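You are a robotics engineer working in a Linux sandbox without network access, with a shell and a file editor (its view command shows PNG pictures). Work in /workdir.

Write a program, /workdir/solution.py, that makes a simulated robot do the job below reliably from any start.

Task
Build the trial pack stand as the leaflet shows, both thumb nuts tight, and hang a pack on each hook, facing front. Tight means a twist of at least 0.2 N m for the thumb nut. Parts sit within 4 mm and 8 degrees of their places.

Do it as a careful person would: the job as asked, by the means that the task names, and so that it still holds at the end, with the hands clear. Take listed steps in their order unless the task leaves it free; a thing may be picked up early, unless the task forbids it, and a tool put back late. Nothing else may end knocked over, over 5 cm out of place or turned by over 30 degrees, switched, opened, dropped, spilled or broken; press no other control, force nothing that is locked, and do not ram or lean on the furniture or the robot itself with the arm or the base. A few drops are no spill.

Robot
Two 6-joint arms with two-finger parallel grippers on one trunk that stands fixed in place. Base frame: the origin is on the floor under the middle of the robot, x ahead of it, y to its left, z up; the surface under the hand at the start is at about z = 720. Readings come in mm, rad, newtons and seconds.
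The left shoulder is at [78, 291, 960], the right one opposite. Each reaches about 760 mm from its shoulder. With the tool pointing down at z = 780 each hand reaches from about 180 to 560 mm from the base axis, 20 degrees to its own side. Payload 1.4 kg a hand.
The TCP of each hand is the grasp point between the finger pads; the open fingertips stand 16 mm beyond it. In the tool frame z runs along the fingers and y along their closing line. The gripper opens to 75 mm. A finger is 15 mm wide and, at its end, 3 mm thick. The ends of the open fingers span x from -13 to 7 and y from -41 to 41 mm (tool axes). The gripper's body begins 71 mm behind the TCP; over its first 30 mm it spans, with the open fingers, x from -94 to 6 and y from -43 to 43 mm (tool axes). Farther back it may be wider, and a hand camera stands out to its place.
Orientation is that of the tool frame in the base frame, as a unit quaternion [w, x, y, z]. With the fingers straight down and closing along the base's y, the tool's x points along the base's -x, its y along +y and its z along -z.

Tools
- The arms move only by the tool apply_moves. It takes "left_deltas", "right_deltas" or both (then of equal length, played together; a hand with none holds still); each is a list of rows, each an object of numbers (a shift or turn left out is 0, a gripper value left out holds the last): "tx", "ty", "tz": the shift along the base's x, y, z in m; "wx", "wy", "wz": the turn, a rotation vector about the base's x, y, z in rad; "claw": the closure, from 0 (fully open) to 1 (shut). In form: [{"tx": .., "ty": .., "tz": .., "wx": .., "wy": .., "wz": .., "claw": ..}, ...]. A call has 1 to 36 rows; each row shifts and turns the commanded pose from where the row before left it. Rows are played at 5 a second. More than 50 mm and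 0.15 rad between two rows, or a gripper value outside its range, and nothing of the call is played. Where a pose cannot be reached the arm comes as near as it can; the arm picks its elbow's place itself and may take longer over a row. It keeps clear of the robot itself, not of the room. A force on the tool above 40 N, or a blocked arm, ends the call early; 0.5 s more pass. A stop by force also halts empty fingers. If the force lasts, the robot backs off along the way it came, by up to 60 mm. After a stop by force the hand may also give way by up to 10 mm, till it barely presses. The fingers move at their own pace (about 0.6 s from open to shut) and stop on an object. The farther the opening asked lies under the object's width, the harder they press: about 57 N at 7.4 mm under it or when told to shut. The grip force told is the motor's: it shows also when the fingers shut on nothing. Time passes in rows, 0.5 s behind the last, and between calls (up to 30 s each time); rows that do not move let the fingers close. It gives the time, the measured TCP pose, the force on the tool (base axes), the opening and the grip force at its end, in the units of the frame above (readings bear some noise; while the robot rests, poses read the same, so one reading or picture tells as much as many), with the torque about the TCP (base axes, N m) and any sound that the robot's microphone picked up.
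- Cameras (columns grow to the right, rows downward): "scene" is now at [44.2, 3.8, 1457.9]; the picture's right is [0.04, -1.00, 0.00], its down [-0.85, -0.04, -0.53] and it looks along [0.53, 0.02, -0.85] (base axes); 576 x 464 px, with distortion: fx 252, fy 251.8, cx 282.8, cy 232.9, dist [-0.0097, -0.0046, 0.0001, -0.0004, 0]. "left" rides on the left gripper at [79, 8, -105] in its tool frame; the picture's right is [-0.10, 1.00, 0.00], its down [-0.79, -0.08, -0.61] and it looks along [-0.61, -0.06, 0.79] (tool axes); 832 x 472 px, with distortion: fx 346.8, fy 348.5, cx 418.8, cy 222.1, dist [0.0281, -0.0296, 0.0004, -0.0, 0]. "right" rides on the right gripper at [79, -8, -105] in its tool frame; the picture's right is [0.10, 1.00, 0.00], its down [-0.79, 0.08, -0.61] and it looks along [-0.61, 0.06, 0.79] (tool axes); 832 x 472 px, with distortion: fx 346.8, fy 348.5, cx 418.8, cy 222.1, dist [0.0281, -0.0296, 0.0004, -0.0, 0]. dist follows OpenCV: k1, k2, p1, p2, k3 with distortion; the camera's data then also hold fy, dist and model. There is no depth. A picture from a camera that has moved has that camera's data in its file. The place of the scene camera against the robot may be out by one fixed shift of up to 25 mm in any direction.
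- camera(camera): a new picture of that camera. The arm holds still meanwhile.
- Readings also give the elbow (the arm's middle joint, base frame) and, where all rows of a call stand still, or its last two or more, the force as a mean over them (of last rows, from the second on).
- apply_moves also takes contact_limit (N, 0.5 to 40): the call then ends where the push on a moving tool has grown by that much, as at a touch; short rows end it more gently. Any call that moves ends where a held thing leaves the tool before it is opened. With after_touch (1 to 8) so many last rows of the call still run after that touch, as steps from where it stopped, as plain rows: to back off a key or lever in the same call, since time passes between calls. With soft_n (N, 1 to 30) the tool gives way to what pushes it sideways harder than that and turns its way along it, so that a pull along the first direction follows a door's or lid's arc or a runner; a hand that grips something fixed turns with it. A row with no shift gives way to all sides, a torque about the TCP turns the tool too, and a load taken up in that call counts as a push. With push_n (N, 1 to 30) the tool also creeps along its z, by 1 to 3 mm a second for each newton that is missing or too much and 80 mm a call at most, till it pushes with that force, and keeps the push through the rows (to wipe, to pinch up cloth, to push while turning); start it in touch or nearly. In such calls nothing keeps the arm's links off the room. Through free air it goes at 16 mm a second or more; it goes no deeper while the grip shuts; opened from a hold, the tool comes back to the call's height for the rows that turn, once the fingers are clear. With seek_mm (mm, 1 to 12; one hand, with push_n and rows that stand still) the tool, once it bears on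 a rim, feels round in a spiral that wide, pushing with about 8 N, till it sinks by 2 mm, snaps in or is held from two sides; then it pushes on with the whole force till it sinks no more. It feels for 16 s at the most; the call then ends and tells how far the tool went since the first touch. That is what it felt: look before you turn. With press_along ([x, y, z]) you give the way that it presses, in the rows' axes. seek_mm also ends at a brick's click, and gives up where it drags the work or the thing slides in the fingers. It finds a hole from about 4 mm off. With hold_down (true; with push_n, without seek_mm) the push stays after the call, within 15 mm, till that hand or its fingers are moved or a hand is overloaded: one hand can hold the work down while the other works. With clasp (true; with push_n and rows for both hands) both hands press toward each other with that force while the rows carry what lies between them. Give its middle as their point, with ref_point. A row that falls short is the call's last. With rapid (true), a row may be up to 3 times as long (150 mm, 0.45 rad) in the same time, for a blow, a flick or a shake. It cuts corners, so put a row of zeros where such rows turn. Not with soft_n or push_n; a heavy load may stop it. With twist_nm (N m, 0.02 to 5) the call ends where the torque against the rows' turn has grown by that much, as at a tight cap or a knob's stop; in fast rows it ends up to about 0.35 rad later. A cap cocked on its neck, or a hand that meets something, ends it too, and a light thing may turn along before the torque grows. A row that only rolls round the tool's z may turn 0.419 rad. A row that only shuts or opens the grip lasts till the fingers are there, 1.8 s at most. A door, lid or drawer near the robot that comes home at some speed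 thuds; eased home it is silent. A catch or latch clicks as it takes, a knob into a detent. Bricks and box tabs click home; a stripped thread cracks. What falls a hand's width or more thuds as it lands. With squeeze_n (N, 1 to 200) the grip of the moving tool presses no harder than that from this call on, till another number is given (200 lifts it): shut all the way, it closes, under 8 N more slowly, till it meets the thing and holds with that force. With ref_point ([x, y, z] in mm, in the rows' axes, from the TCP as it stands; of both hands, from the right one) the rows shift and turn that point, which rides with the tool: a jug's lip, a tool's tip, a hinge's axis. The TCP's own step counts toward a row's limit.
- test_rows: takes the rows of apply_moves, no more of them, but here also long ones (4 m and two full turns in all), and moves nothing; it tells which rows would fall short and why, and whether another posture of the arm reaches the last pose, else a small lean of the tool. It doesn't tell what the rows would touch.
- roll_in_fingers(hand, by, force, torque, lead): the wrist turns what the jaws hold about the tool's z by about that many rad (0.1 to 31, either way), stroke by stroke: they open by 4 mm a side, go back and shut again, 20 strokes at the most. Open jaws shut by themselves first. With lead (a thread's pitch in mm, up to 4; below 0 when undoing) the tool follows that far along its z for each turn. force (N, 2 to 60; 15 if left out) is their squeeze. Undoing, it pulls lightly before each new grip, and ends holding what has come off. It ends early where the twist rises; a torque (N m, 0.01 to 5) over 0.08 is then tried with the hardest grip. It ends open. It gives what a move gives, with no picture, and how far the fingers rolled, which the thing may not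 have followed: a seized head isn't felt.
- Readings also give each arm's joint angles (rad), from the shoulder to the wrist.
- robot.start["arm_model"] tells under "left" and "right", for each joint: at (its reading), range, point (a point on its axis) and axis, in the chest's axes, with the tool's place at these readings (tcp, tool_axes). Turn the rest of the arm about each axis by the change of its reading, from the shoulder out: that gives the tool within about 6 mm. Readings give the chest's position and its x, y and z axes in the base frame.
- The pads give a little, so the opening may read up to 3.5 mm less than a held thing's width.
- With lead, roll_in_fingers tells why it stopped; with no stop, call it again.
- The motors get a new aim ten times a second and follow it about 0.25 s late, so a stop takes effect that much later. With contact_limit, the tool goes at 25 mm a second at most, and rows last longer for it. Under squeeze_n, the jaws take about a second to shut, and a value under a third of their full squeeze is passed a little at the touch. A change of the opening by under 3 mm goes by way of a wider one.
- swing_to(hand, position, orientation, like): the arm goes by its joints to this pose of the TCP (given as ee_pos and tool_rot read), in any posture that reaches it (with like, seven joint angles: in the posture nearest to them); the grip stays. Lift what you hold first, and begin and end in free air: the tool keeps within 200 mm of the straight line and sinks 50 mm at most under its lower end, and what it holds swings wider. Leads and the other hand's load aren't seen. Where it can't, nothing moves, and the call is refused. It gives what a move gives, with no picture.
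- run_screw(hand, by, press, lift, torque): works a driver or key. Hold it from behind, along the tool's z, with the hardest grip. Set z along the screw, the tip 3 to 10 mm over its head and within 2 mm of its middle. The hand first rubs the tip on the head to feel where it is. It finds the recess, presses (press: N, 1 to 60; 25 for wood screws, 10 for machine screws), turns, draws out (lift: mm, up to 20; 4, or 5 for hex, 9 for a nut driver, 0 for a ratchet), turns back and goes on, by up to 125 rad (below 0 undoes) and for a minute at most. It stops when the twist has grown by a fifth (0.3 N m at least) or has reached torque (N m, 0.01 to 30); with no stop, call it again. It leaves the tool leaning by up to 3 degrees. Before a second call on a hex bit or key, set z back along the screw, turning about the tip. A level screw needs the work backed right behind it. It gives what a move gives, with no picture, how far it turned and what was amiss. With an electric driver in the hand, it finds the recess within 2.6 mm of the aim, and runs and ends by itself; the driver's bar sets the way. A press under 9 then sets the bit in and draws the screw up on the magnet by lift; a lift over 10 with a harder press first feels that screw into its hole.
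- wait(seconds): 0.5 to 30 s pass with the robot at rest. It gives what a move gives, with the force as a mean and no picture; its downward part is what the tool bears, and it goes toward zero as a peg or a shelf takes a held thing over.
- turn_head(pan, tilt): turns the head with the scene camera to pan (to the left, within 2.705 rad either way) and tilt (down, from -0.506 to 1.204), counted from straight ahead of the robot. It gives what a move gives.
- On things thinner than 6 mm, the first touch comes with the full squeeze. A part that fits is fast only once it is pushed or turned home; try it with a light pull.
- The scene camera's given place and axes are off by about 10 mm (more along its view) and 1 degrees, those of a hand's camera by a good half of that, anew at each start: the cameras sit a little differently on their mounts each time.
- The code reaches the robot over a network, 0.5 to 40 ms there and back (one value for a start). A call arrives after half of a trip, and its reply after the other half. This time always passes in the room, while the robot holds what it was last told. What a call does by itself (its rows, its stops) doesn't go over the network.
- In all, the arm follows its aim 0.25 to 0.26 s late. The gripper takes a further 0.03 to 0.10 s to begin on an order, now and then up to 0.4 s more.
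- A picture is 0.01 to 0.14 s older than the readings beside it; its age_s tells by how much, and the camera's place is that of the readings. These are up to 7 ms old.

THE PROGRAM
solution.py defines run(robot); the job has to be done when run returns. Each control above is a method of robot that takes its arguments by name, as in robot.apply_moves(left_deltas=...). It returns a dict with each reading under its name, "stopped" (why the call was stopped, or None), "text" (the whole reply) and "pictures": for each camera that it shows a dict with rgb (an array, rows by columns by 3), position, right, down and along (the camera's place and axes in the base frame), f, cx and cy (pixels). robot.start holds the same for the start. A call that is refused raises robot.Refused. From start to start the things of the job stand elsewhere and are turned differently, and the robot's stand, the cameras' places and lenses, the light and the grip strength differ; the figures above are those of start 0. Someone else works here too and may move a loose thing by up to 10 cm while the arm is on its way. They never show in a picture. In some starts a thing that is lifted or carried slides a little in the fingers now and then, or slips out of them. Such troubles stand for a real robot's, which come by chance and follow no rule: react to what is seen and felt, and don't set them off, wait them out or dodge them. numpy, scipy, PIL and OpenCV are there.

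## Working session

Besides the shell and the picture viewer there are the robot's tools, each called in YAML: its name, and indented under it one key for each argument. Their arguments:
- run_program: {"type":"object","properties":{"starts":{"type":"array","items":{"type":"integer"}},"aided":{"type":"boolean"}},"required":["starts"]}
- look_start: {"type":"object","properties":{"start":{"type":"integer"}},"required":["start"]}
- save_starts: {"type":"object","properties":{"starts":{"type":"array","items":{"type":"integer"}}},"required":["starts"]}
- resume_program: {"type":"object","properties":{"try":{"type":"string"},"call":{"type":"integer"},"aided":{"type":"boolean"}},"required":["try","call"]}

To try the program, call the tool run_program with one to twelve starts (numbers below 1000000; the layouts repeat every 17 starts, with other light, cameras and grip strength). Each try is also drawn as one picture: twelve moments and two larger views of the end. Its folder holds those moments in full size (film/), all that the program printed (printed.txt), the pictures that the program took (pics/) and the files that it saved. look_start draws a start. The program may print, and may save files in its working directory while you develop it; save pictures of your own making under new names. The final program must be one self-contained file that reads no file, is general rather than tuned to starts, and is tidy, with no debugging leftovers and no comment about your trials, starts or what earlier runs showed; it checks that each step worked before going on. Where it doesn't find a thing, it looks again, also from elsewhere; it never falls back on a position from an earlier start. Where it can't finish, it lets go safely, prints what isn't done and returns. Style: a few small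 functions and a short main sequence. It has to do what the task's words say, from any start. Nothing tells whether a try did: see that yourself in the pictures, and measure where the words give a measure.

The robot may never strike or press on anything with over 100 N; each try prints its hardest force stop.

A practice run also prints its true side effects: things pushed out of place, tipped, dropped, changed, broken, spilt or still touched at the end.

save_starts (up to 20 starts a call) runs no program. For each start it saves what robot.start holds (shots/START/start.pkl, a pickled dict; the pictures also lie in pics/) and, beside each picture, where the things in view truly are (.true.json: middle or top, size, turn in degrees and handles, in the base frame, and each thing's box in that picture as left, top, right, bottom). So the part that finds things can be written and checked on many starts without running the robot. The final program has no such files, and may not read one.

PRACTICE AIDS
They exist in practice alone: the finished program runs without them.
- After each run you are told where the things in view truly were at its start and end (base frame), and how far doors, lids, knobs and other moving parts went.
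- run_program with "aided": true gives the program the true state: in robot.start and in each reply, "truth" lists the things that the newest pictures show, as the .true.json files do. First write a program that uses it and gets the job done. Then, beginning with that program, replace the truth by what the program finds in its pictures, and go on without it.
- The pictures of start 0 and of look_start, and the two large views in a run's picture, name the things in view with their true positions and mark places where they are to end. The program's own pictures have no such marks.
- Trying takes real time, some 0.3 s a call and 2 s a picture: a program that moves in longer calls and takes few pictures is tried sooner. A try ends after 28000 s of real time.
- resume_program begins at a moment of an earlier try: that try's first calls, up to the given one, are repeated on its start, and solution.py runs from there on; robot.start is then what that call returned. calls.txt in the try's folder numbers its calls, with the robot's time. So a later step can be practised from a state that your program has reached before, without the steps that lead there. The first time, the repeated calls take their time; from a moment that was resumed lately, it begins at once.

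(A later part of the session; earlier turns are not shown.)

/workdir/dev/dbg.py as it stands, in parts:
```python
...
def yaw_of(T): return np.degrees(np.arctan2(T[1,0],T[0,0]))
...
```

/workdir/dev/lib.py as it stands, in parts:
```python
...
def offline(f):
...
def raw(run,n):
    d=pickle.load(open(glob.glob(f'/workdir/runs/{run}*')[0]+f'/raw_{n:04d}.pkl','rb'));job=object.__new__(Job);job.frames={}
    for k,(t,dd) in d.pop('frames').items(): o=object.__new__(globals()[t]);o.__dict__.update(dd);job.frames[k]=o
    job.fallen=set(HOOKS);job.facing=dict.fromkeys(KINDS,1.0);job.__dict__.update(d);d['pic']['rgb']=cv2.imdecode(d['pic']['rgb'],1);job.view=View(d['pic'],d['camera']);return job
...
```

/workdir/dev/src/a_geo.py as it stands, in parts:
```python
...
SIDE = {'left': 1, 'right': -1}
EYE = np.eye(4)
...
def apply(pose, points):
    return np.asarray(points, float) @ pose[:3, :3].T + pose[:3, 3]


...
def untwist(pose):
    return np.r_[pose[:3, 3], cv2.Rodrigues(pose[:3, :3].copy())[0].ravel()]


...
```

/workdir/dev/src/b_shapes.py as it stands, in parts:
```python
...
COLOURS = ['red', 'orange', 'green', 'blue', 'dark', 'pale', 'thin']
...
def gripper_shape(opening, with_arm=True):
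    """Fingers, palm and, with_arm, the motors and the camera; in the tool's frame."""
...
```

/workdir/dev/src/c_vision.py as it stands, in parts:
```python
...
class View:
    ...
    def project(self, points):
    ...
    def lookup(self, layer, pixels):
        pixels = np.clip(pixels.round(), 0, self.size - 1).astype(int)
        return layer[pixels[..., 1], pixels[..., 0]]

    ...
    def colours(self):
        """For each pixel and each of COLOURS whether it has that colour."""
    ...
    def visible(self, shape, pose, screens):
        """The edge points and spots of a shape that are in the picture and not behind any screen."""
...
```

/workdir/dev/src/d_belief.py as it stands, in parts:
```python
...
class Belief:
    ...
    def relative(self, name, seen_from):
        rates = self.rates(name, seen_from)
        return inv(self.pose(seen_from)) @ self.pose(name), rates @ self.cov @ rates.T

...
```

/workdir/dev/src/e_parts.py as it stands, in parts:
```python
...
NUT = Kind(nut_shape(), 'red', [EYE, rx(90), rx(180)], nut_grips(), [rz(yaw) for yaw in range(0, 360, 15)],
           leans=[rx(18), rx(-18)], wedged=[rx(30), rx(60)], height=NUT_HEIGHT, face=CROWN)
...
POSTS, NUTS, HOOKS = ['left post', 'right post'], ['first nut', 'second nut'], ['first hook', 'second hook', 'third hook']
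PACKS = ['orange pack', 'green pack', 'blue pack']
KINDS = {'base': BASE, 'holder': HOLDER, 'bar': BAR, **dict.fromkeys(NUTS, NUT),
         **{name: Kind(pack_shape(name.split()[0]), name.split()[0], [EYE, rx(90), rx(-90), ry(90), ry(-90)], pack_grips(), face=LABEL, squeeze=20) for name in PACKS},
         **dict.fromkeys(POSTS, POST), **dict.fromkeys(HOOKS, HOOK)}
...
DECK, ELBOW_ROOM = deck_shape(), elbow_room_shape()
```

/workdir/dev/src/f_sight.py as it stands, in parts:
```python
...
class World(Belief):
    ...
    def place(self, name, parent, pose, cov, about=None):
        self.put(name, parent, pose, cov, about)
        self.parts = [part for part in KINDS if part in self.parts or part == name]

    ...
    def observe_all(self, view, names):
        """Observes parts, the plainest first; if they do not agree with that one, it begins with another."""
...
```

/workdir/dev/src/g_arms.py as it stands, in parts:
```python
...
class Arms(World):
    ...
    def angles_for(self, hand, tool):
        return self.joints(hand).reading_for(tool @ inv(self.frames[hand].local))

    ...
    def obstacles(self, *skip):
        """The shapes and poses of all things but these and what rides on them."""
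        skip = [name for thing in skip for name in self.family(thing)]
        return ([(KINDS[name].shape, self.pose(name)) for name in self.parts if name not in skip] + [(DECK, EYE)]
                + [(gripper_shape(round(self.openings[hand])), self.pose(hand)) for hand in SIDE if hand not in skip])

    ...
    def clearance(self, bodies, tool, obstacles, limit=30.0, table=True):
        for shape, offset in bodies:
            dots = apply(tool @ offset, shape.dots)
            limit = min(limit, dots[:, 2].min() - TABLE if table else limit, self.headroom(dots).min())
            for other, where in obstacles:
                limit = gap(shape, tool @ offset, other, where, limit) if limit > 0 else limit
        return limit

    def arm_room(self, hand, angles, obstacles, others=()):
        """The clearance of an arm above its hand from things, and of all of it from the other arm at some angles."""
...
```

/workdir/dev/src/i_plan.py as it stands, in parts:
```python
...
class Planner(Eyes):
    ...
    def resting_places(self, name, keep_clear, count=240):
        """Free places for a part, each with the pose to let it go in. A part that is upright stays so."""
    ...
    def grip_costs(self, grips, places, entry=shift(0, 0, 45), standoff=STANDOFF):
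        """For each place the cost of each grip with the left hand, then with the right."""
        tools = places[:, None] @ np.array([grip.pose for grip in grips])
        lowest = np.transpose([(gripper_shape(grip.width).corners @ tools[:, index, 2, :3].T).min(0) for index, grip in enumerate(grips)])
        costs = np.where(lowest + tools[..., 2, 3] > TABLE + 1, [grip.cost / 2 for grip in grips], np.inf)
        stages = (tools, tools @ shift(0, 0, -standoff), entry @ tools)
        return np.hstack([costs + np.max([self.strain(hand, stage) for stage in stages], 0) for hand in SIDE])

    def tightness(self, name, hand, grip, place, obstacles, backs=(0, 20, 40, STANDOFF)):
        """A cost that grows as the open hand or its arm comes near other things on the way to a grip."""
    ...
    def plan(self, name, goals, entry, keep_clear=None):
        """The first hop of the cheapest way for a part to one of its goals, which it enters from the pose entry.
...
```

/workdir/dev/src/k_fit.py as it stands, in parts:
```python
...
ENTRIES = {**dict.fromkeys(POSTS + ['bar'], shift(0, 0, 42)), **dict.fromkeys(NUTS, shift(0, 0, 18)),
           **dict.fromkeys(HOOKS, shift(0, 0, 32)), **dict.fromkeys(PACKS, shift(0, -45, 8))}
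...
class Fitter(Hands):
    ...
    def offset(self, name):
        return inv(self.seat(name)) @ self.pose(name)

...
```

View /tmp/a.png

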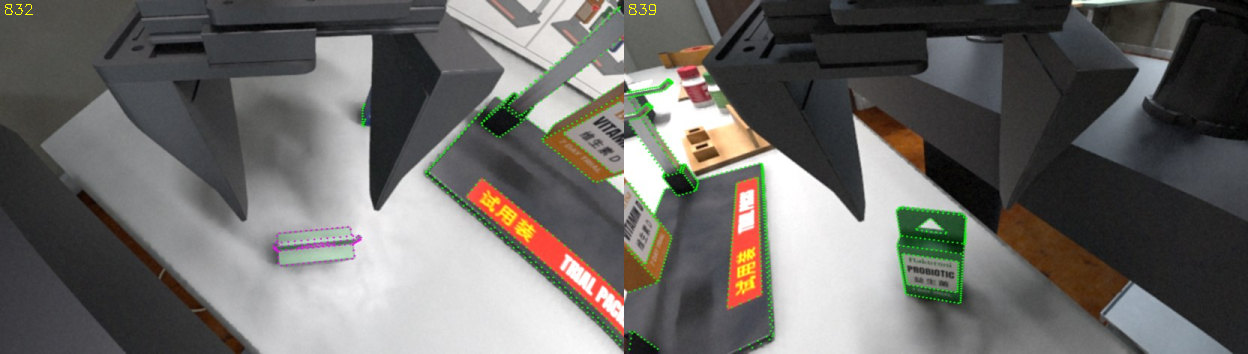

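```bash
cd /workdir/dev; sed -n '/^def pack_shape/,/^def gripper_shape/p' src/b_shapes.py; sed -n '/^def deck_shape/,/^def /p' src/b_shapes.py; cat > /tmp/p1.py <<'EOF'
import sys;sys.path.insert(0,'/workdir/dev')
from lib import *
np.set_printoptions(precision=2,suppress=True,linewidth=200)
j=raw('058_start69',832);v=j.view;name='green pack';sh=KINDS[name].shape
j.observe_all(v,['base','orange pack'])
pose=j.relative(name,v.camera)[0];sp=v.visible(sh,pose,[])[1];px=v.project(apply(pose,sh.spots[sp]))
hsv=cv2.cvtColor(v.image,cv2.COLOR_RGB2HSV)
for s,p in zip(sp,px): print(sh.spots[s],COLOURS[sh.colours[s]],v.lookup(hsv,p))
print('table',v.lookup(hsv,px[0]+[0,60]))
j=offline('/workdir/runs/058_start78/ck_0645.pkl');name='second nut'
grips=NUT.grips;c=j.grip_costs(grips,j.pose(name)[None])[0];obs=j.obstacles(name,*SIDE)
rows=[]
for cost,(h,g) in zip(c,product(SIDE,grips)):
    if np.isfinite(cost): rows.append((h,g.pitch,round(yaw_of(g.pose)),round(cost,1),round(j.tightness(name,h,g,j.pose(name),obs),1),round(j.tightness(name,h,g,j.pose(name),[(DECK,EYE)]),1),round(j.tightness(name,h,g,j.pose(name),[]),1)))
print(len(rows))
for r in rows: print(r)
EOF
python3 /tmp/p1.py | head -120
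```

```text
def pack_shape(colour):
    shape = Shape(3.5)
    shape.prism(box(-24, 24, -10, 10), 0, 66)
    shape.prism(np.array([[-24, 66], [24, 66], [24, 91], [21, 94], [-21, 94], [-24, 91]]), -1, 1, rx(90))
    for side in (EYE, rz(180)):
        shape.outline(box(-21.2, 21.2, 15.8, 57), 10, side @ rx(90))
        shape.paint(colour, [-12, 12], [62], 10, side @ rx(90))
        shape.outline(np.array([[-12, 74.4], [12, 74.4], [0, HOLE_TOP]]), 1, side @ rx(90))
        shape.paint(colour, [-17, 17], [72, 86], 1, side @ rx(90))
        shape.paint(colour, [0], [12, 33, 54], 24, side @ rz(90) @ rx(90))
        shape.paint(colour, [-14, 14], [6], 66, side)
        shape.paint('pale', [-14, 14], [32], 10, side @ rx(90))
    return shape.finish()


@lru_cache(None)
def gripper_shape(opening, with_arm=True):
def deck_shape():
    """The plate and the columns that the arms stand on, with the distance that the robot keeps from them."""
    shape = Shape(12)
    shape.prism(box(0, 166, -520, 520), 795, 866, seen='')
    for side in SIDE.values():
        shape.prism(disc(70, 60, 300 * side, 12), 866, 1000, seen='')
    return shape.finish()


[-14.     6.    66.01] green [127.59   0.18 192.88]
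[14.    6.   66.01] green [131.17   0.18 166.62]
[14.   -6.   66.01] green [131.3    0.18 149.65]
[-14.    -6.    66.01] green [130.91   0.16 172.96]
table [  3.97   0.01 159.37]
244
('left', -20, 180, np.float64(2.6), inf, inf, 0.0)
('left', -10, 180, np.float64(1.5), inf, inf, 0.0)
('left', 0, 180, np.float64(0.8), inf, inf, 0.0)
('left', 10, 180, np.float64(1.0), inf, inf, 0.0)
('left', 20, 180, np.float64(1.2), inf, inf, 0.0)
('left', 30, 180, np.float64(1.5), inf, inf, 0.0)
('left', 40, 180, np.float64(1.8), inf, inf, 0.0)
('left', -40, -165, np.float64(3.4), inf, 0.0, 0.0)
('left', -30, -165, np.float64(2.2), inf, inf, 0.0)
('left', -20, -165, np.float64(1.5), inf, inf, 0.0)
('left', -10, -165, np.float64(1.1), inf, inf, 0.0)
('left', 0, -165, np.float64(0.8), inf, inf, 0.0)
('left', 10, -165, np.float64(1.1), inf, inf, 0.0)
('left', 20, -165, np.float64(1.4), inf, inf, 0.0)
('left', 30, -165, np.float64(1.9), inf, inf, 0.0)
('left', 40, -165, np.float64(2.8), inf, inf, 0.0)
('left', -40, -150, np.float64(1.8), inf, np.float64(0.6), 0.0)
('left', -30, -150, np.float64(1.5), inf, inf, 0.0)
('left', -20, -150, np.float64(1.3), inf, inf, 0.0)
('left', -10, -150, np.float64(1.0), inf, inf, 0.0)
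('left', 0, -150, np.float64(0.8), inf, inf, 0.0)
('left', 10, -150, np.float64(1.4), inf, inf, 0.0)
('left', 20, -150, np.float64(2.4), inf, inf, 0.0)
('left', -40, -135, np.float64(2.0), inf, np.float64(0.6), 0.0)
('left', -30, -135, np.float64(1.8), inf, inf, 0.0)
('left', -20, -135, np.float64(1.7), inf, inf, 0.0)
('left', -10, -135, np.float64(1.8), inf, inf, 0.0)
('left', -40, -15, np.float64(1.9), inf, inf, 0.0)
('left', -30, -15, np.float64(1.7), inf, inf, 0.0)
('left', -20, -15, np.float64(1.5), inf, inf, 0.0)
('left', -10, -15, np.float64(1.4), inf, inf, 0.0)
('left', 0, -15, np.float64(1.7), inf, inf, 0.0)
('left', -40, 0, np.float64(1.8), inf, inf, 0.0)
('left', -30, 0, np.float64(1.5), inf, inf, 0.0)
('left', -20, 0, np.float64(1.2), inf, inf, 0.0)
('left', -10, 0, np.float64(1.0), inf, inf, 0.0)
('left', 0, 0, np.float64(0.8), inf, inf, 0.0)
('left', 10, 0, np.float64(1.3), inf, inf, 0.0)
('left', 20, 0, np.float64(2.0), inf, inf, 0.0)
('left', -40, 15, np.float64(2.7), inf, inf, 0.0)
('left', -30, 15, np.float64(1.9), inf, inf, 0.0)
('left', -20, 15, np.float64(1.4), inf, inf, 0.0)
('left', -10, 15, np.float64(1.0), inf, inf, 0.0)
('left', 0, 15, np.float64(0.7), inf, inf, 0.0)
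('left', 10, 15, np.float64(1.0), inf, inf, 0.0)
('left', 20, 15, np.float64(1.4), inf, inf, 0.0)
('left', 30, 15, np.float64(1.9), inf, inf, 0.0)
('left', 40, 15, np.float64(2.7), inf, inf, 0.0)
('left', -30, 30, np.float64(5.7), inf, inf, 0.0)
('left', -20, 30, np.float64(2.3), inf, inf, 0.0)
('left', -10, 30, np.float64(1.4), inf, inf, 0.0)
('left', 0, 30, np.float64(0.8), inf, inf, 0.0)
('left', 10, 30, np.float64(1.0), inf, inf, 0.0)
('left', 20, 30, np.float64(1.2), inf, inf, 0.0)
('left', 30, 30, np.float64(1.5), inf, inf, 0.0)
('left', 40, 30, np.float64(1.8), inf, inf, 0.0)
('left', -10, 45, np.float64(2.0), inf, inf, 0.0)
('left', 0, 45, np.float64(0.9), inf, inf, 0.0)
('left', 10, 45, np.float64(1.0), inf, inf, 0.0)
('left', 20, 45, np.float64(1.1), inf, inf, 0.0)
('left', 30, 45, np.float64(1.4), inf, inf, 0.0)
('left', 40, 45, np.float64(1.6), inf, inf, 0.0)
('left', -10, 60, np.float64(3.4), inf, inf, 0.0)
('left', 0, 60, np.float64(1.1), inf, inf, 0.0)
('left', 10, 60, np.float64(0.9), inf, inf, 0.0)
('left', 20, 60, np.float64(1.1), inf, inf, 0.0)
('left', 30, 60, np.float64(1.3), inf, inf, 0.0)
('left', 40, 60, np.float64(1.6), inf, inf, 0.0)
('left', 0, 75, np.float64(1.2), inf, inf, 0.0)
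('left', 10, 75, np.float64(0.9), inf, inf, 0.0)
('left', 20, 75, np.float64(1.1), inf, inf, 0.0)
('left', 30, 75, np.float64(1.3), inf, inf, 0.0)
('left', 40, 75, np.float64(1.6), inf, inf, 0.0)
('left', 0, 90, np.float64(1.3), inf, inf, 0.0)
('left', 10, 90, np.float64(0.9), inf, inf, 0.0)
('left', 20, 90, np.float64(1.0), inf, inf, 0.0)
('left', 30, 90, np.float64(1.3), inf, inf, 0.0)
('left', 40, 90, np.float64(1.6), inf, inf, 0.0)
('left', 0, 105, np.float64(1.4), inf, inf, 0.0)
('left', 10, 105, np.float64(0.9), inf, inf, 0.0)
('left', 20, 105, np.float64(1.0), inf, inf, 0.0)
('left', 30, 105, np.float64(1.3), inf, inf, 0.0)
('left', 40, 105, np.float64(1.7), inf, inf, 0.0)
('left', 0, 120, np.float64(1.3), inf, inf, 0.0)
('left', 10, 120, np.float64(0.9), inf, inf, 0.0)
('left', 20, 120, np.float64(1.0), inf, inf, 0.0)
('left', 30, 120, np.float64(1.3), inf, inf, 0.0)
('left', 40, 120, np.float64(1.6), inf, inf, 0.0)
('left', 0, 135, np.float64(1.2), inf, inf, 0.0)
('left', 10, 135, np.float64(0.9), inf, inf, 0.0)
('left', 20, 135, np.float64(1.1), inf, inf, 0.0)
('left', 30, 135, np.float64(1.3), inf, inf, 0.0)
('left', 40, 135, np.float64(1.6), inf, inf, 0.0)
('left', -10, 150, np.float64(4.0), inf, inf, 0.0)
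('left', 0, 150, np.float64(1.1), inf, inf, 0.0)
('left', 10, 150, np.float64(0.9), inf, inf, 0.0)
('left', 20, 150, np.float64(1.1), inf, inf, 0.0)
('left', 30, 150, np.float64(1.3), inf, inf, 0.0)
('left', 40, 150, np.float64(1.6), inf, inf, 0.0)
('left', -10, 165, np.float64(2.2), inf, inf, 0.0)
('left', 0, 165, np.float64(1.0), inf, inf, 0.0)
('left', 10, 165, np.float64(1.0), inf, inf, 0.0)
('left', 20, 165, np.float64(1.1), inf, inf, 0.0)
('left', 30, 165, np.float64(1.4), inf, inf, 0.0)
('left', 40, 165, np.float64(1.6), inf, inf, 0.0)
('right', -40, 180, np.float64(1.8), inf, 0.0, 0.0)
('right', -30, 180, np.float64(1.4), inf, inf, 0.0)
('right', -20, 180, np.float64(1.1), inf, inf, 0.0)
('right', -10, 180, np.float64(0.8), inf, inf, 0.0)
('right', 0, 180, np.float64(0.5), inf, inf, 0.0)
('right', 10, 180, np.float64(0.9), inf, inf, 0.0)
('right', 20, 180, np.float64(1.2), inf, inf, 0.0)
('right', 30, 180, np.float64(1.6), inf, inf, 0.0)
('right', 40, 180, np.float64(1.9), inf, inf, 0.0)
```

```bash
cd /workdir/dev; sed -n '/^def gripper_shape/,/^def fingers_shape/p' src/b_shapes.py; sed -n '/^def holder_shape/,/^def post_shape/p' src/b_shapes.py; ls /workdir/runs/058_start78/ck_*|tail -3; cat > /tmp/p1.py <<'EOF'
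import sys;sys.path.insert(0,'/workdir/dev')
from lib import *
np.set_printoptions(precision=2,suppress=True,linewidth=200)
j=offline(sorted(glob.glob('/workdir/runs/058_start78/ck_*'))[-1]);name='second nut'
grips=NUT.grips;c=j.grip_costs(grips,j.pose(name)[None])[0];obs=j.obstacles(name,*SIDE)
for cost,(h,g) in zip(c,product(SIDE,grips)):
    if np.isfinite(cost) and np.isfinite(j.tightness(name,h,g,j.pose(name),[(DECK,EYE)])):
        tool=j.pose(name)@g.pose;b=[(gripper_shape(g.opening),EYE)]
        print(h,g.pitch,round(yaw_of(g.pose)),round(cost,1),j.tightness(name,h,g,j.pose(name),obs),{p:(round(j.clearance(b,tool,[(KINDS[p].shape,j.pose(p))],table=False)),round(j.arm_room(h,j.angles_for(h,tool),[(KINDS[p].shape,j.pose(p))]))) for p in j.parts if p!=name and not np.isfinite(j.tightness(name,h,g,j.pose(name),[(KINDS[p].shape,j.pose(p))]))})
EOF
python3 /tmp/p1.py | head -120
```

```text
def gripper_shape(opening, with_arm=True):
    """Fingers, palm and, with_arm, the motors and the camera; in the tool's frame."""
    shape = Shape(22)
    for side in (-1, 1):
        slices = [(z, box(back, 7, *sorted([side * opening / 2, side * (opening / 2 + thick)])))
                  for z, back, thick in ((-57, -92, 26), (-33, -49, 16), (-12, -29, 7.5), (16, -5, 3))]
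        for (z0, wide), (z1, narrow) in zip(slices, slices[1:]):
            shape.prism(wide, z0, z1, top=narrow, seen='')
    shape.prism(box(-94, 8, -opening / 2 - 26, opening / 2 + 26), -68, -57, seen='')
    shape.prism(box(-94, 8, -45, 45), -101, -57, seen='')
    if with_arm:
        shape.prism(disc(40, -44, corners=8), -200, -101, seen='')
        shape.prism(box(-10, 98, -20, 20), -124, -86, seen='')
    return shape.finish()


@lru_cache(None)
def fingers_shape(opening):
def holder_shape():
    shape = Shape(6)
    shape.prism(box(-75, 75, -85, 85), 0, 10)
    shape.prism(box(-72, 72, -8, -2), 10, 45)
    for x in (-40, 40):
        shape.prism(square(14, x, 60), 10, 28)
    shape.paint('orange', [-66, -26, 26, 66], [-76, -45, 30, 76], 10)
    shape.paint('pale', [-88, 88], [-60, 0, 60], 0)
    shape.paint('pale', [-50, 0, 50], [-98, 110], 0)
    return shape.finish()


def post_shape():
/workdir/runs/058_start78/ck_0730.pkl
/workdir/runs/058_start78/ck_0763.pkl
/workdir/runs/058_start78/ck_0796.pkl
left -40 -165 3.3 inf {'holder': (-4, 32), 'bar': (27, 25), 'right post': (22, 20)}
left -40 -150 1.8 inf {'holder': (0, 40), 'bar': (30, 27), 'right post': (30, 25)}
left -40 -135 2.0 inf {'holder': (1, 40)}
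right -40 180 1.8 inf {'holder': (-4, 14), 'bar': (28, -2), 'right post': (23, -7)}
right -40 -165 1.9 inf {'holder': (-4, 40), 'bar': (27, -2), 'right post': (22, -1)}
right -40 -150 2.1 inf {'holder': (0, 40), 'bar': (30, 19)}
right -40 -135 2.3 inf {'holder': (1, 40)}
right -40 -120 2.3 1.2007263995775002 {}
right -40 120 1.7 inf {'holder': (-4, 31)}
right -40 135 1.7 inf {'holder': (-4, 22)}
right -40 150 1.7 inf {'holder': (-4, 18)}
right -40 165 1.7 inf {'holder': (-4, 19)}
```

View /workdir/runs/058_start78/film.png

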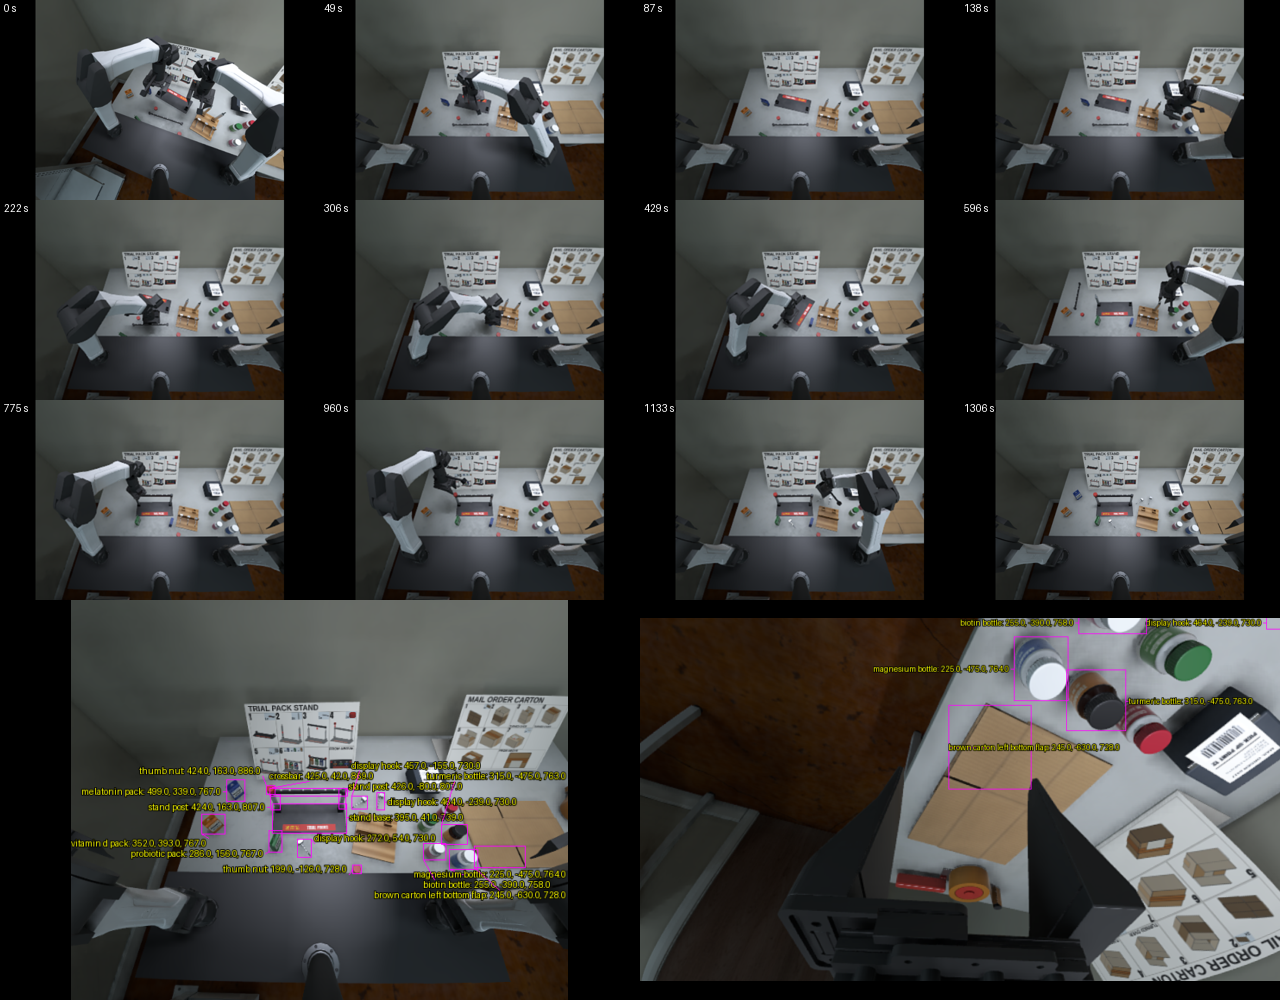

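```bash
cd /workdir/dev; cat > /tmp/p1.py <<'EOF'
import sys;sys.path.insert(0,'/workdir/dev')
from lib import *
import time
np.set_printoptions(precision=2,suppress=True,linewidth=200)
name='second nut'
for f in sorted(glob.glob('/workdir/runs/058_start78/ck_*'))[-6:]:
    j=offline(f)
    grips=NUT.grips;c=j.grip_costs(grips,j.pose(name)[None])[0];obs=j.obstacles(name,*SIDE)
    print(f[-8:],j.pose(name)[:3,3],[(h,g.pitch,round(yaw_of(j.pose(name)@g.pose)),round(t,1)) for cost,(h,g) in zip(c,product(SIDE,grips)) if np.isfinite(cost) and np.isfinite(t:=j.tightness(name,h,g,j.pose(name),obs))])
    seat=j.seat(name);t0=time.time()
    try: hop=j.plan(name,[seat@t for t in NUT.twins],seat@ENTRIES[name]@inv(seat));print(hop.hand,hop.grip.pitch,hop.place[:3,3])
    except Setback as e: print(e)
    print(time.time()-t0)
EOF
python3 /tmp/p1.py | head -120
```

```text
0645.pkl [ 195.72 -124.53  719.89] []
there is no way to take the second nut to its place
3.2634193897247314
0675.pkl [ 195.7  -124.41  719.73] []
there is no way to take the second nut to its place
3.274614095687866
0705.pkl [ 195.64 -124.21  719.65] []
there is no way to take the second nut to its place
3.5141093730926514
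0730.pkl [ 195.76 -124.23  719.71] []
there is no way to take the second nut to its place
3.2937369346618652
0763.pkl [ 195.9  -124.57  720.08] [('right', -40, -121, np.float64(1.3))]
there is no way to take the second nut to its place
3.220998764038086
0796.pkl [ 195.55 -124.98  719.78] [('right', -40, -120, np.float64(1.2))]
there is no way to take the second nut to its place
3.311142921447754
```

```bash
cd /workdir/dev; cat > /tmp/p1.py <<'EOF'
import sys;sys.path.insert(0,'/workdir/dev')
from lib import *
import lib,time
np.set_printoptions(precision=2,suppress=True,linewidth=200)
name='second nut'
_cw=cheapest_way;L=[]
def cw(*a):
    r=_cw(*a);L.append(r);return r
lib.cheapest_way=cw
j=offline(sorted(glob.glob('/workdir/runs/058_start78/ck_*'))[-1]);print(j.setbacks)
seat=j.seat(name);t0=time.time()
try: hop=j.plan(name,[seat@t for t in NUT.twins],seat@ENTRIES[name]@inv(seat));print(hop.hand,hop.grip.pitch,hop.place[:3,3])
except Setback as e: print(e)
print(len(L))
for t,w in L[::20]+L[-5:]: print(round(t,1),[(int(a),int(b),int(c)) for a,b,c in w])
EOF
python3 /tmp/p1.py | head -120
```

```text
0
there is no way to take the second nut to its place
263
1.5 [(0, 424, 22)]
10.4 [(0, 130, 79), (79, 577, 5)]
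12.3 [(0, 398, 79), (79, 577, 5)]
14.0 [(0, 203, 79), (79, 577, 5)]
15.8 [(0, 175, 79), (79, 577, 5)]
17.6 [(0, 386, 138), (138, 505, 13)]
19.4 [(0, 399, 130), (130, 532, 10)]
21.3 [(0, 142, 88), (88, 577, 5)]
23.1 [(0, 430, 222), (222, 442, 20)]
25.0 [(0, 445, 79), (79, 577, 5)]
26.8 [(0, 472, 175), (175, 460, 18)]
28.7 [(0, 27, 138), (138, 505, 13)]
31.5 [(0, 420, 222), (222, 442, 20)]
52.8 [(0, 420, 98), (98, 69, 175), (175, 460, 18)]
38.1 [(0, 420, 124), (124, 514, 12)]
51.8 [(0, 420, 238), (238, 49, 138), (138, 505, 13)]
52.8 [(0, 420, 98), (98, 69, 175), (175, 460, 18)]
54.4 [(0, 420, 257), (257, 139, 138), (138, 505, 13)]
inf [(0, 0, 0)]
```

```bash
cd /workdir/dev; cat >> /tmp/p1.py <<'EOF'
P=np.array([p[1] for p in j.resting_places(name,[])]);print(len(P))
g=NUT.grips[420%len(NUT.grips)];print(g.pitch,g.width,g.centre[2,3])
c=j.grip_costs([g],P);print(np.isfinite(c).sum(0))
print(apply(P[0]@g.pose,gripper_shape(g.width).corners)[:,2].min())
obs=j.obstacles(name,*SIDE)
for p,cc in zip(P,c[:,1]):
    if np.isfinite(cc): print(p[:3,3],round(cc,1),j.tightness(name,'right',g,p,obs),j.tightness(name,'right',g,p,[]),end=';')
EOF
python3 /tmp/p1.py | tail -5
```

```text
240
-40 27 12.333333333333334
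[90 21]
722.7003794123812
[525.   -45.   720.01] 2.5 inf inf;[ 530.   -285.    720.01] 2.6 inf inf;[295.     5.   720.01] 1.7 inf 0.0;[255.   -70.   720.01] 1.7 inf 0.0;[ 550.   -220.    720.01] 2.1 inf 0.0;[270.   -70.   720.01] 3.3 inf 0.0;[295.   -70.   720.01] 2.5 inf 0.0;[ 230.   -300.    720.01] 1.8 inf 0.0;[ 425.   -290.    720.01] 1.8 inf 0.0;[275.   -55.   720.01] 1.8 inf 0.0;[510.    25.   720.01] 2.9 inf 0.0;[245.   -20.   720.01] 1.6 inf 0.0;[ 435.   -280.    720.01] 2.3 inf inf;[ 280.   -315.    720.01] 1.9 inf 0.0;[235.   -55.   720.01] 1.9 inf 0.0;[ 520.   -135.    720.01] 2.0 inf 0.0;[ 500.   -135.    720.01] 2.5 inf 0.0;[ 540.   -305.    720.01] 1.8 inf inf;[ 550.   -250.    720.01] 2.9 inf inf;[260.   -25.   720.01] 1.7 inf 0.0;[ 535.   -285.    720.01] 2.1 inf 0.0;
```

```bash
cd /workdir/dev; sed -n 285,320p /workdir/runs/058_start78/log.txt | cut -c1-200; for s in 75 69 81 77 79; do grep -h "apply" /workdir/runs/058_start$s/log.txt | python3 -c "
import sys,re
import numpy as np
L=[(np.linalg.norm(eval(re.search(r'F (\[.*?\])',l).group(1))),l.split()[0]) for l in sys.stdin if ' F [' in l]
print([(round(a),b) for a,b in sorted(L)[-6:]])"; done; ./lg 058_start79 | grep -B12 -A25 '!!' | head -70
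```

```text
    #172 apply l n1 [  1.7  -2.3 -13.8  -0.1   0.    0.2] {'contact_limit': 22} [385.0, -64.5, 792.8] F [-7.7, 7.5, 0.3] w 40.7 Tz -0.03 0.1 
    #173 apply l n1 [  0.4  -0.4 -14.1   0.1   0.2   0.2] {'contact_limit': 22} [386.0, -65.1, 776.8] F [5.6, -5.4, -1.3] w 40.7 Tz -0.05 0.2 
   -> 2.13
   #174 left camera basb:73 holh:85 lefp:72 firh:83 sech:71 rigp:72 blup:88 sup75
350s #174 glide left [386.2 -55.6 749.3]
    #175 apply l n1 [  0.   -0.2 -11.9  -0.    0.   -0.1] {'contact_limit': 22} [386.6, -65.3, 766.6] F [0.3, -1.6, 1.7] w 40.7 Tz 0.02 0.1 
    #176 apply l n1 [ -0.6  -0.2 -13.5   0.1   0.2  -0.2] {'contact_limit': 22} [385.7, -66.2, 753.0] F [-3.2, 3.1, 1.4] w 40.7 Tz 0.0 0.1 
    #177 apply l n1 [ 0.2  0.5  0.1  0.   0.1 -0.1] {'contact_limit': 22} [385.7, -65.8, 752.2] F [1.0, -1.7, 0.8] w 40.7 Tz -0.02 0.0 
    #178 apply l n1 [ 0.2  0.2  0.6 -0.   0.1 -0.1] {'contact_limit': 22} [386.5, -66.1, 753.3] F [-7.3, 7.3, 0.8] w 40.7 Tz -0.03 0.0 
    #179 apply l n1 [-0.4  0.5 -0.2  0.  -0.1 -0.1] {'contact_limit': 22} [385.2, -64.5, 750.6] F [7.5, -7.6, -2.8] w 40.7 Tz 0.06 0.0 
    #180 apply l n1 [ 0.5 -0.6  1.7 -0.1 -0.3 -0. ] {'contact_limit': 22} [387.4, -66.9, 754.7] F [-5.3, 4.3, 1.9] w 40.7 Tz 0.06 0.2 
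    #181 apply l n1 [-1.1  1.1 -1.1  0.2  0.  -0. ] {'contact_limit': 22} [384.6, -64.6, 750.8] F [7.3, -6.9, -2.0] w 40.7 Tz 0.01 0.0 
   -> 2.83
    #182 apply l n2 [0. 0. 0. 0. 0. 0.] {'squeeze_n': 200} [383.9, -65.1, 751.2] F [6.5, -6.7, 0.2] w 21.4 Tz 0.06 51.3 
    #183 apply l n5 [-25.1  44.1  -1.1   0.4  -0.4  -9.9]  [363.1, -39.8, 750.9] F [-1.8, -12.2, 0.6] w 22.1 Tz 0.24 52.6 
   #184 left camera basb:72 holh:81 blup:83 rigp:67 firh:84 lefp:79 sech:87 sup57
    #185 apply l n7 [-28.9  66.7  -2.1   4.6   0.9 -13.4]  [333.4, 17.5, 749.1] F [-1.0, -11.7, 0.1] w 22.0 Tz 0.11 51.6 
   #186 left camera basb:70 blup:86 holh:74 firh:85 secn:0 rigp:68 sech:91 thih:- sup48
    #187 apply l n5 [-25.6  53.7  -1.2   3.1  -0.8 -10.9]  [313.4, 62.6, 748.2] F [1.4, -12.5, 4.2] w 21.4 Tz 0.21 51.9 
   #188 left camera basb:72 blup:83 holh:89 secn:0 thih:75 sup43
    #189 apply l n5 [-32.3  50.5  -1.2   2.9   1.4 -11.8]  [283.6, 110.1, 745.6] F [5.1, -12.3, 13.1] w 21.8 Tz 0.28 51.4 
   #190 left camera holh:87 basb:68 secn:0 sup41
    #191 apply l n5 [-29.   46.1  -0.8   1.9   1.7 -10.2]  [270.4, 134.5, 742.2] F [8.8, -16.3, 21.0] w 22.5 Tz 0.86 51.7 
   #192 left camera secn:0 basb:60 sup48
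    #193 apply l n3 [-16.3  22.1   2.1   5.1   5.4  -2.9]  [267.7, 137.4, 739.2] F [3.9, -16.1, 34.3] w 22.3 Tz 1.13 52.0 
   #194 left camera secn:23 basb:42 sup47
393s #194 let_go left grip(p0 w21.2 b5)
    #195 apply l n2 [0. 0. 0. 0. 0. 0.] {'squeeze_n': 200} [277.6, 130.8, 744.2] F [0.9, -0.5, 21.2] w 28.3 Tz -0.02 0.0 stopped in row 1 (left hand): the force on the tool passed its limit at 41 N (t
    #196 apply l n5 [-6.7  5.9 64.4  0.   0.   0. ]  [264.7, 145.1, 803.5] F [0.8, -0.3, -3.5] w 28.4 Tz 0.02 0.1 
397s #196 examine base
397s #196 travel left [332.5 187.  876.6] 
    #198 apply l n11 [ 67.4  35.4  75.5 -10.1  -5.5  51.5]  [332.1, 181.3, 878.8] F [3.2, -1.6, 0.6] w 75.1 Tz -0.05 0.0 
   #199 left camera basb:83 barb:75 holh:87 blup:86 lefp:77 firh:82 orap:95 firn:91 sup79
   ray az -18 el -52 d 284
400s #199 base_way
408s #199 drag_base  
[(17, '#130'), (19, '#851'), (21, '#132'), (23, '#184'), (25, '#180'), (29, '#182')]
[(15, '#693'), (18, '#397'), (18, '#738'), (19, '#401'), (21, '#739'), (22, '#694')]
[(15, '#632'), (16, '#724'), (17, '#378'), (18, '#678'), (19, '#382'), (21, '#679')]
[(16, '#789'), (16, '#419'), (17, '#696'), (18, '#550'), (20, '#790'), (22, '#791')]
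[(19, '#659'), (19, '#898'), (19, '#84'), (21, '#663'), (22, '#197'), (27, '#199')]
#202 let_go left grip(p40 w21.2 b5)
#204 examine base
#204 travel left [ 135.2 506.7 1000. ]
#206 travel right [375.9 -64.3 876.5] 
 #209 right basb:87 firn:90 sup79
 ray az 62 el -52 d 274
#209 drag_base 
#209 grasp base left grip(p10 w21.2 b5)
#209 travel right [ 135.2 -506.7 1000. ]
#211 travel left [335.5 93.3 814.1] 
 #214 left basb:81 orap:88 blup:74 grep:93 sup70
 #218 left grep:- basb:5 orap:90 sup9
 !! grasp the base is not where it was
==== checkpoint setback call 219
#219 recover
#219 set_base
#219 examine base
#219 travel left [ 135.2 506.7 1000. ]
#221 travel right [364.1 -50.4 876.3] 
 #224 right grep:79 basb:13 holh:- sup11
 ray az 46 el -52 d 278
#224 travel right [353.7 29.1 876.3] 
 #227 right basb:7 barb:83 holh:81 blup:84 firh:72 sup12
 ray az -28 el -52 d 276
#227 locate base
#227 travel right [344.1 -5. 857.6] 
 #230 right holh:84 blup:84 grep:64 lefp:63 rigp:64 firh:83 sech:75 thih:89
 ray az 2 el -52 d 275
#230 spot base 
 -> True
#230 examine base
#230 travel right [ 135.2 -506.7 1000. ]
#232 travel left [316.5 121.3 876.6] 
 #235 left basb:89 barb:84 firn:89 secn:90 sup72
 ray az -77 el -54 d 279
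#235 base_way
#235 drag_base 
#235 grasp base left grip(p0 w21.2 b5)
```

```bash
cd /workdir/dev; sed -n 100,106p src/b_shapes.py; sed -n '/^def hook_shape/,/^def pack_shape/p' src/b_shapes.py; cat > /tmp/h1.py <<'EOF'
import sys;sys.path.insert(0,'/workdir/dev')
from lib import *
np.set_printoptions(precision=1,suppress=True,linewidth=200)
for r in ('058_start75','058_start77','058_start79','058_start81'):
    fs=sorted(glob.glob(f'/workdir/runs/{r}/raw_*'));j=raw(r,int(fs[-1][-8:-4]))
    print(r)
    for n in POSTS+['bar']+HOOKS+PACKS: print('  ',n,untwist(j.offset(n))*[1,1,1,57.3,57.3,57.3])
    T=[t for t in j.truth if t['name'] in('crossbar','display hook')];print([(t['name'],t['centre']) for t in T])
EOF
python3 /tmp/h1.py
```

```text
COLOURS = ['red', 'orange', 'green', 'blue', 'dark', 'pale', 'thin']
FEET, PLATE, SOCKET_X, SOCKET_Y, SOCKET_TOP = 3.0, 8.0, 122.0, 30.0, 38.0
SHOULDER, STUD_TOP, BAR_HEIGHT, NUT_HEIGHT = 130.0, 158.0, 20.0, 16.0
HOOK_PITCH, ROD_Z, ROD_TIP, HOLE_TOP = 73.0, -14.0, np.array([0, -62.3, -8.5]), 88.0


def hook_shape():
    """The origin lies on the top of the bar that the hook hangs on."""
    shape = Shape(2, contrast=5)
    for yaw, length in ((0, 18.7), (180, 22)):
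        leg = np.array([[3.3, 2.6 - length], [6.3, -length], [6.3, 1.5], [3.3, 1.5]])
        shape.prism(leg, -10, 10, rz(yaw + 90) @ rx(90), seen='')
        for start, end, face in ((leg[3] - [0, 1.5], leg[0], [0, -1, 0]), (leg[0], leg[1], [0, -0.65, -0.76]), (leg[1], leg[2] + [0, 1.5], [0, 1, 0])):
            for x in (-10, 10):
                shape.edge(*apply(rz(yaw), [(x, *start), (x, *end), face, (x / 10, 0, 0)]))
        shape.edge(*apply(rz(yaw), [(-10, *leg[1]), (10, *leg[1]), (0, 1, 0), (0, -0.65, -0.76)]))
    shape.prism(box(-10, 10, -6.3, 6.3), 0, 3, seen='top')
    shape.prism(disc(2.2, 0, ROD_Z, 12), 6.3, 52.5, rx(90), seen='sides')
    shape.prism(disc(2.2, corners=12), 0, 11.3, shift(0, -52.5, ROD_Z) @ rx(60.7), seen='top sides')
    for roll in range(0, 360, 90):
        shape.paint('thin', [0], [-16, -25, -34, -43, -52], 2.2, shift(0, 0, ROD_Z) @ ry(roll))
    return shape.finish()


def pack_shape(colour):
058_start75
   left post [ 0.1 -0.2  0.3 -0.3 -0.3 -3.7]
   right post [-0.1 -0.2  0.3 -0.1  0.4 -5.3]
   bar [-1.1 -0.1  1.1  0.1  0.1 -0.2]
   first hook [-2.1 -0.1 -0.5  1.3  0.5  0.2]
   second hook [ 1.8 -0.1 -1.8  0.2  0.9  0.4]
   third hook [ 3.5  0.5 -0.5  1.4 -0.5  0.2]
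   orange pack [-0.5 -0.3  0.1  0.7  0.4 -1.4]
   green pack [-0.1 -0.6  0.8  1.5  0.  -0.1]
   blue pack [-0.2 -0.3 -0.2  0.3  0.1 -0.1]
[('crossbar', [431.0, 96.0, 869.0]), ('display hook', [426.0, 177.0, 868.0]), ('display hook', [403.0, 104.0, 868.0]), ('display hook', [381.0, 33.0, 868.0])]
058_start77
   left post [ 0.6 -0.1  0.4 -0.2 -0.1 -4.3]
   right post [ 0.6  1.4  0.2 -0.4  0.6 -3.2]
   bar [ 0.6 -0.2  0.9  0.2  0.1  0.2]
   first hook [-1.8  0.3  0.1  2.1 -0.1 -0.1]
   second hook [-1.2 -0.   0.1  1.7  0.7 -0.2]
   third hook [ 0.2  0.3 -1.   1.   0.7 -0.2]
   orange pack [-0.5 -2.  -0.8  0.3 -0.  -0.6]
   green pack [ 0.4 -0.8 -0.3  0.9 -0.2  0.1]
   blue pack [ 0.4  0.8  0.3  0.7 -0.2 -0.2]
[('crossbar', [435.0, 84.0, 869.0]), ('display hook', [428.0, 164.0, 868.0]), ('display hook', [407.0, 94.0, 868.0]), ('display hook', [387.0, 23.0, 868.0])]
058_start79
   left post [ 0.1  0.2  1.2  0.5  0.1 -1. ]
   right post [ 0.3  1.   0.9 -0.3  0.2 -2.7]
   bar [-0.3 -0.1  1.1  0.  -0.  -0. ]
   first hook [-1.4 -0.5 -0.3  1.4  0.2 -0.4]
   second hook [-0.8 -0.2 -0.1  2.   0.5 -0.7]
   third hook [ 0.7  0.   0.   1.7  0.4 -0.2]
   orange pack [-0.4 -0.5  0.2  0.6 -0.   0.2]
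   green pack [ 1.3  0.3 -0.1  0.3 -0.9  0.1]
   blue pack [-0.1  0.4 -0.2  1.2  0.2 -0.3]
[('crossbar', [434.0, -19.0, 869.0]), ('display hook', [400.0, 53.0, 868.0]), ('display hook', [406.0, -20.0, 868.0]), ('display hook', [411.0, -94.0, 868.0])]
058_start81
   left post [ 0.2 -0.4  0.3  0.4  0.1 -3. ]
   right post [-0.2  0.2 -0.  -0.9  0.6 -1.1]
   bar [-0.9 -0.1  0.9  0.3  0.3  0.1]
   first hook [-2.7  0.6  0.1  1.5  0.4 -0.3]
   second hook [-1.5  0.3  0.2  1.6 -0.3  0.4]
   third hook [ 0.5  0.1  0.3  1.4 -0.1  0.5]
   orange pack [ 2.2 -1.5  0.   0.3 -1.5  0.2]
   green pack [ 0.6 -4.   0.2  0.8 -0.3 -1.2]
   blue pack [-0.1 -0.3  0.2  1.1  0.  -0.8]
[('crossbar', [441.0, 9.0, 869.0]), ('display hook', [413.0, 84.0, 867.0]), ('display hook', [413.0, 10.0, 867.0]), ('display hook', [412.0, -64.0, 867.0])]
```

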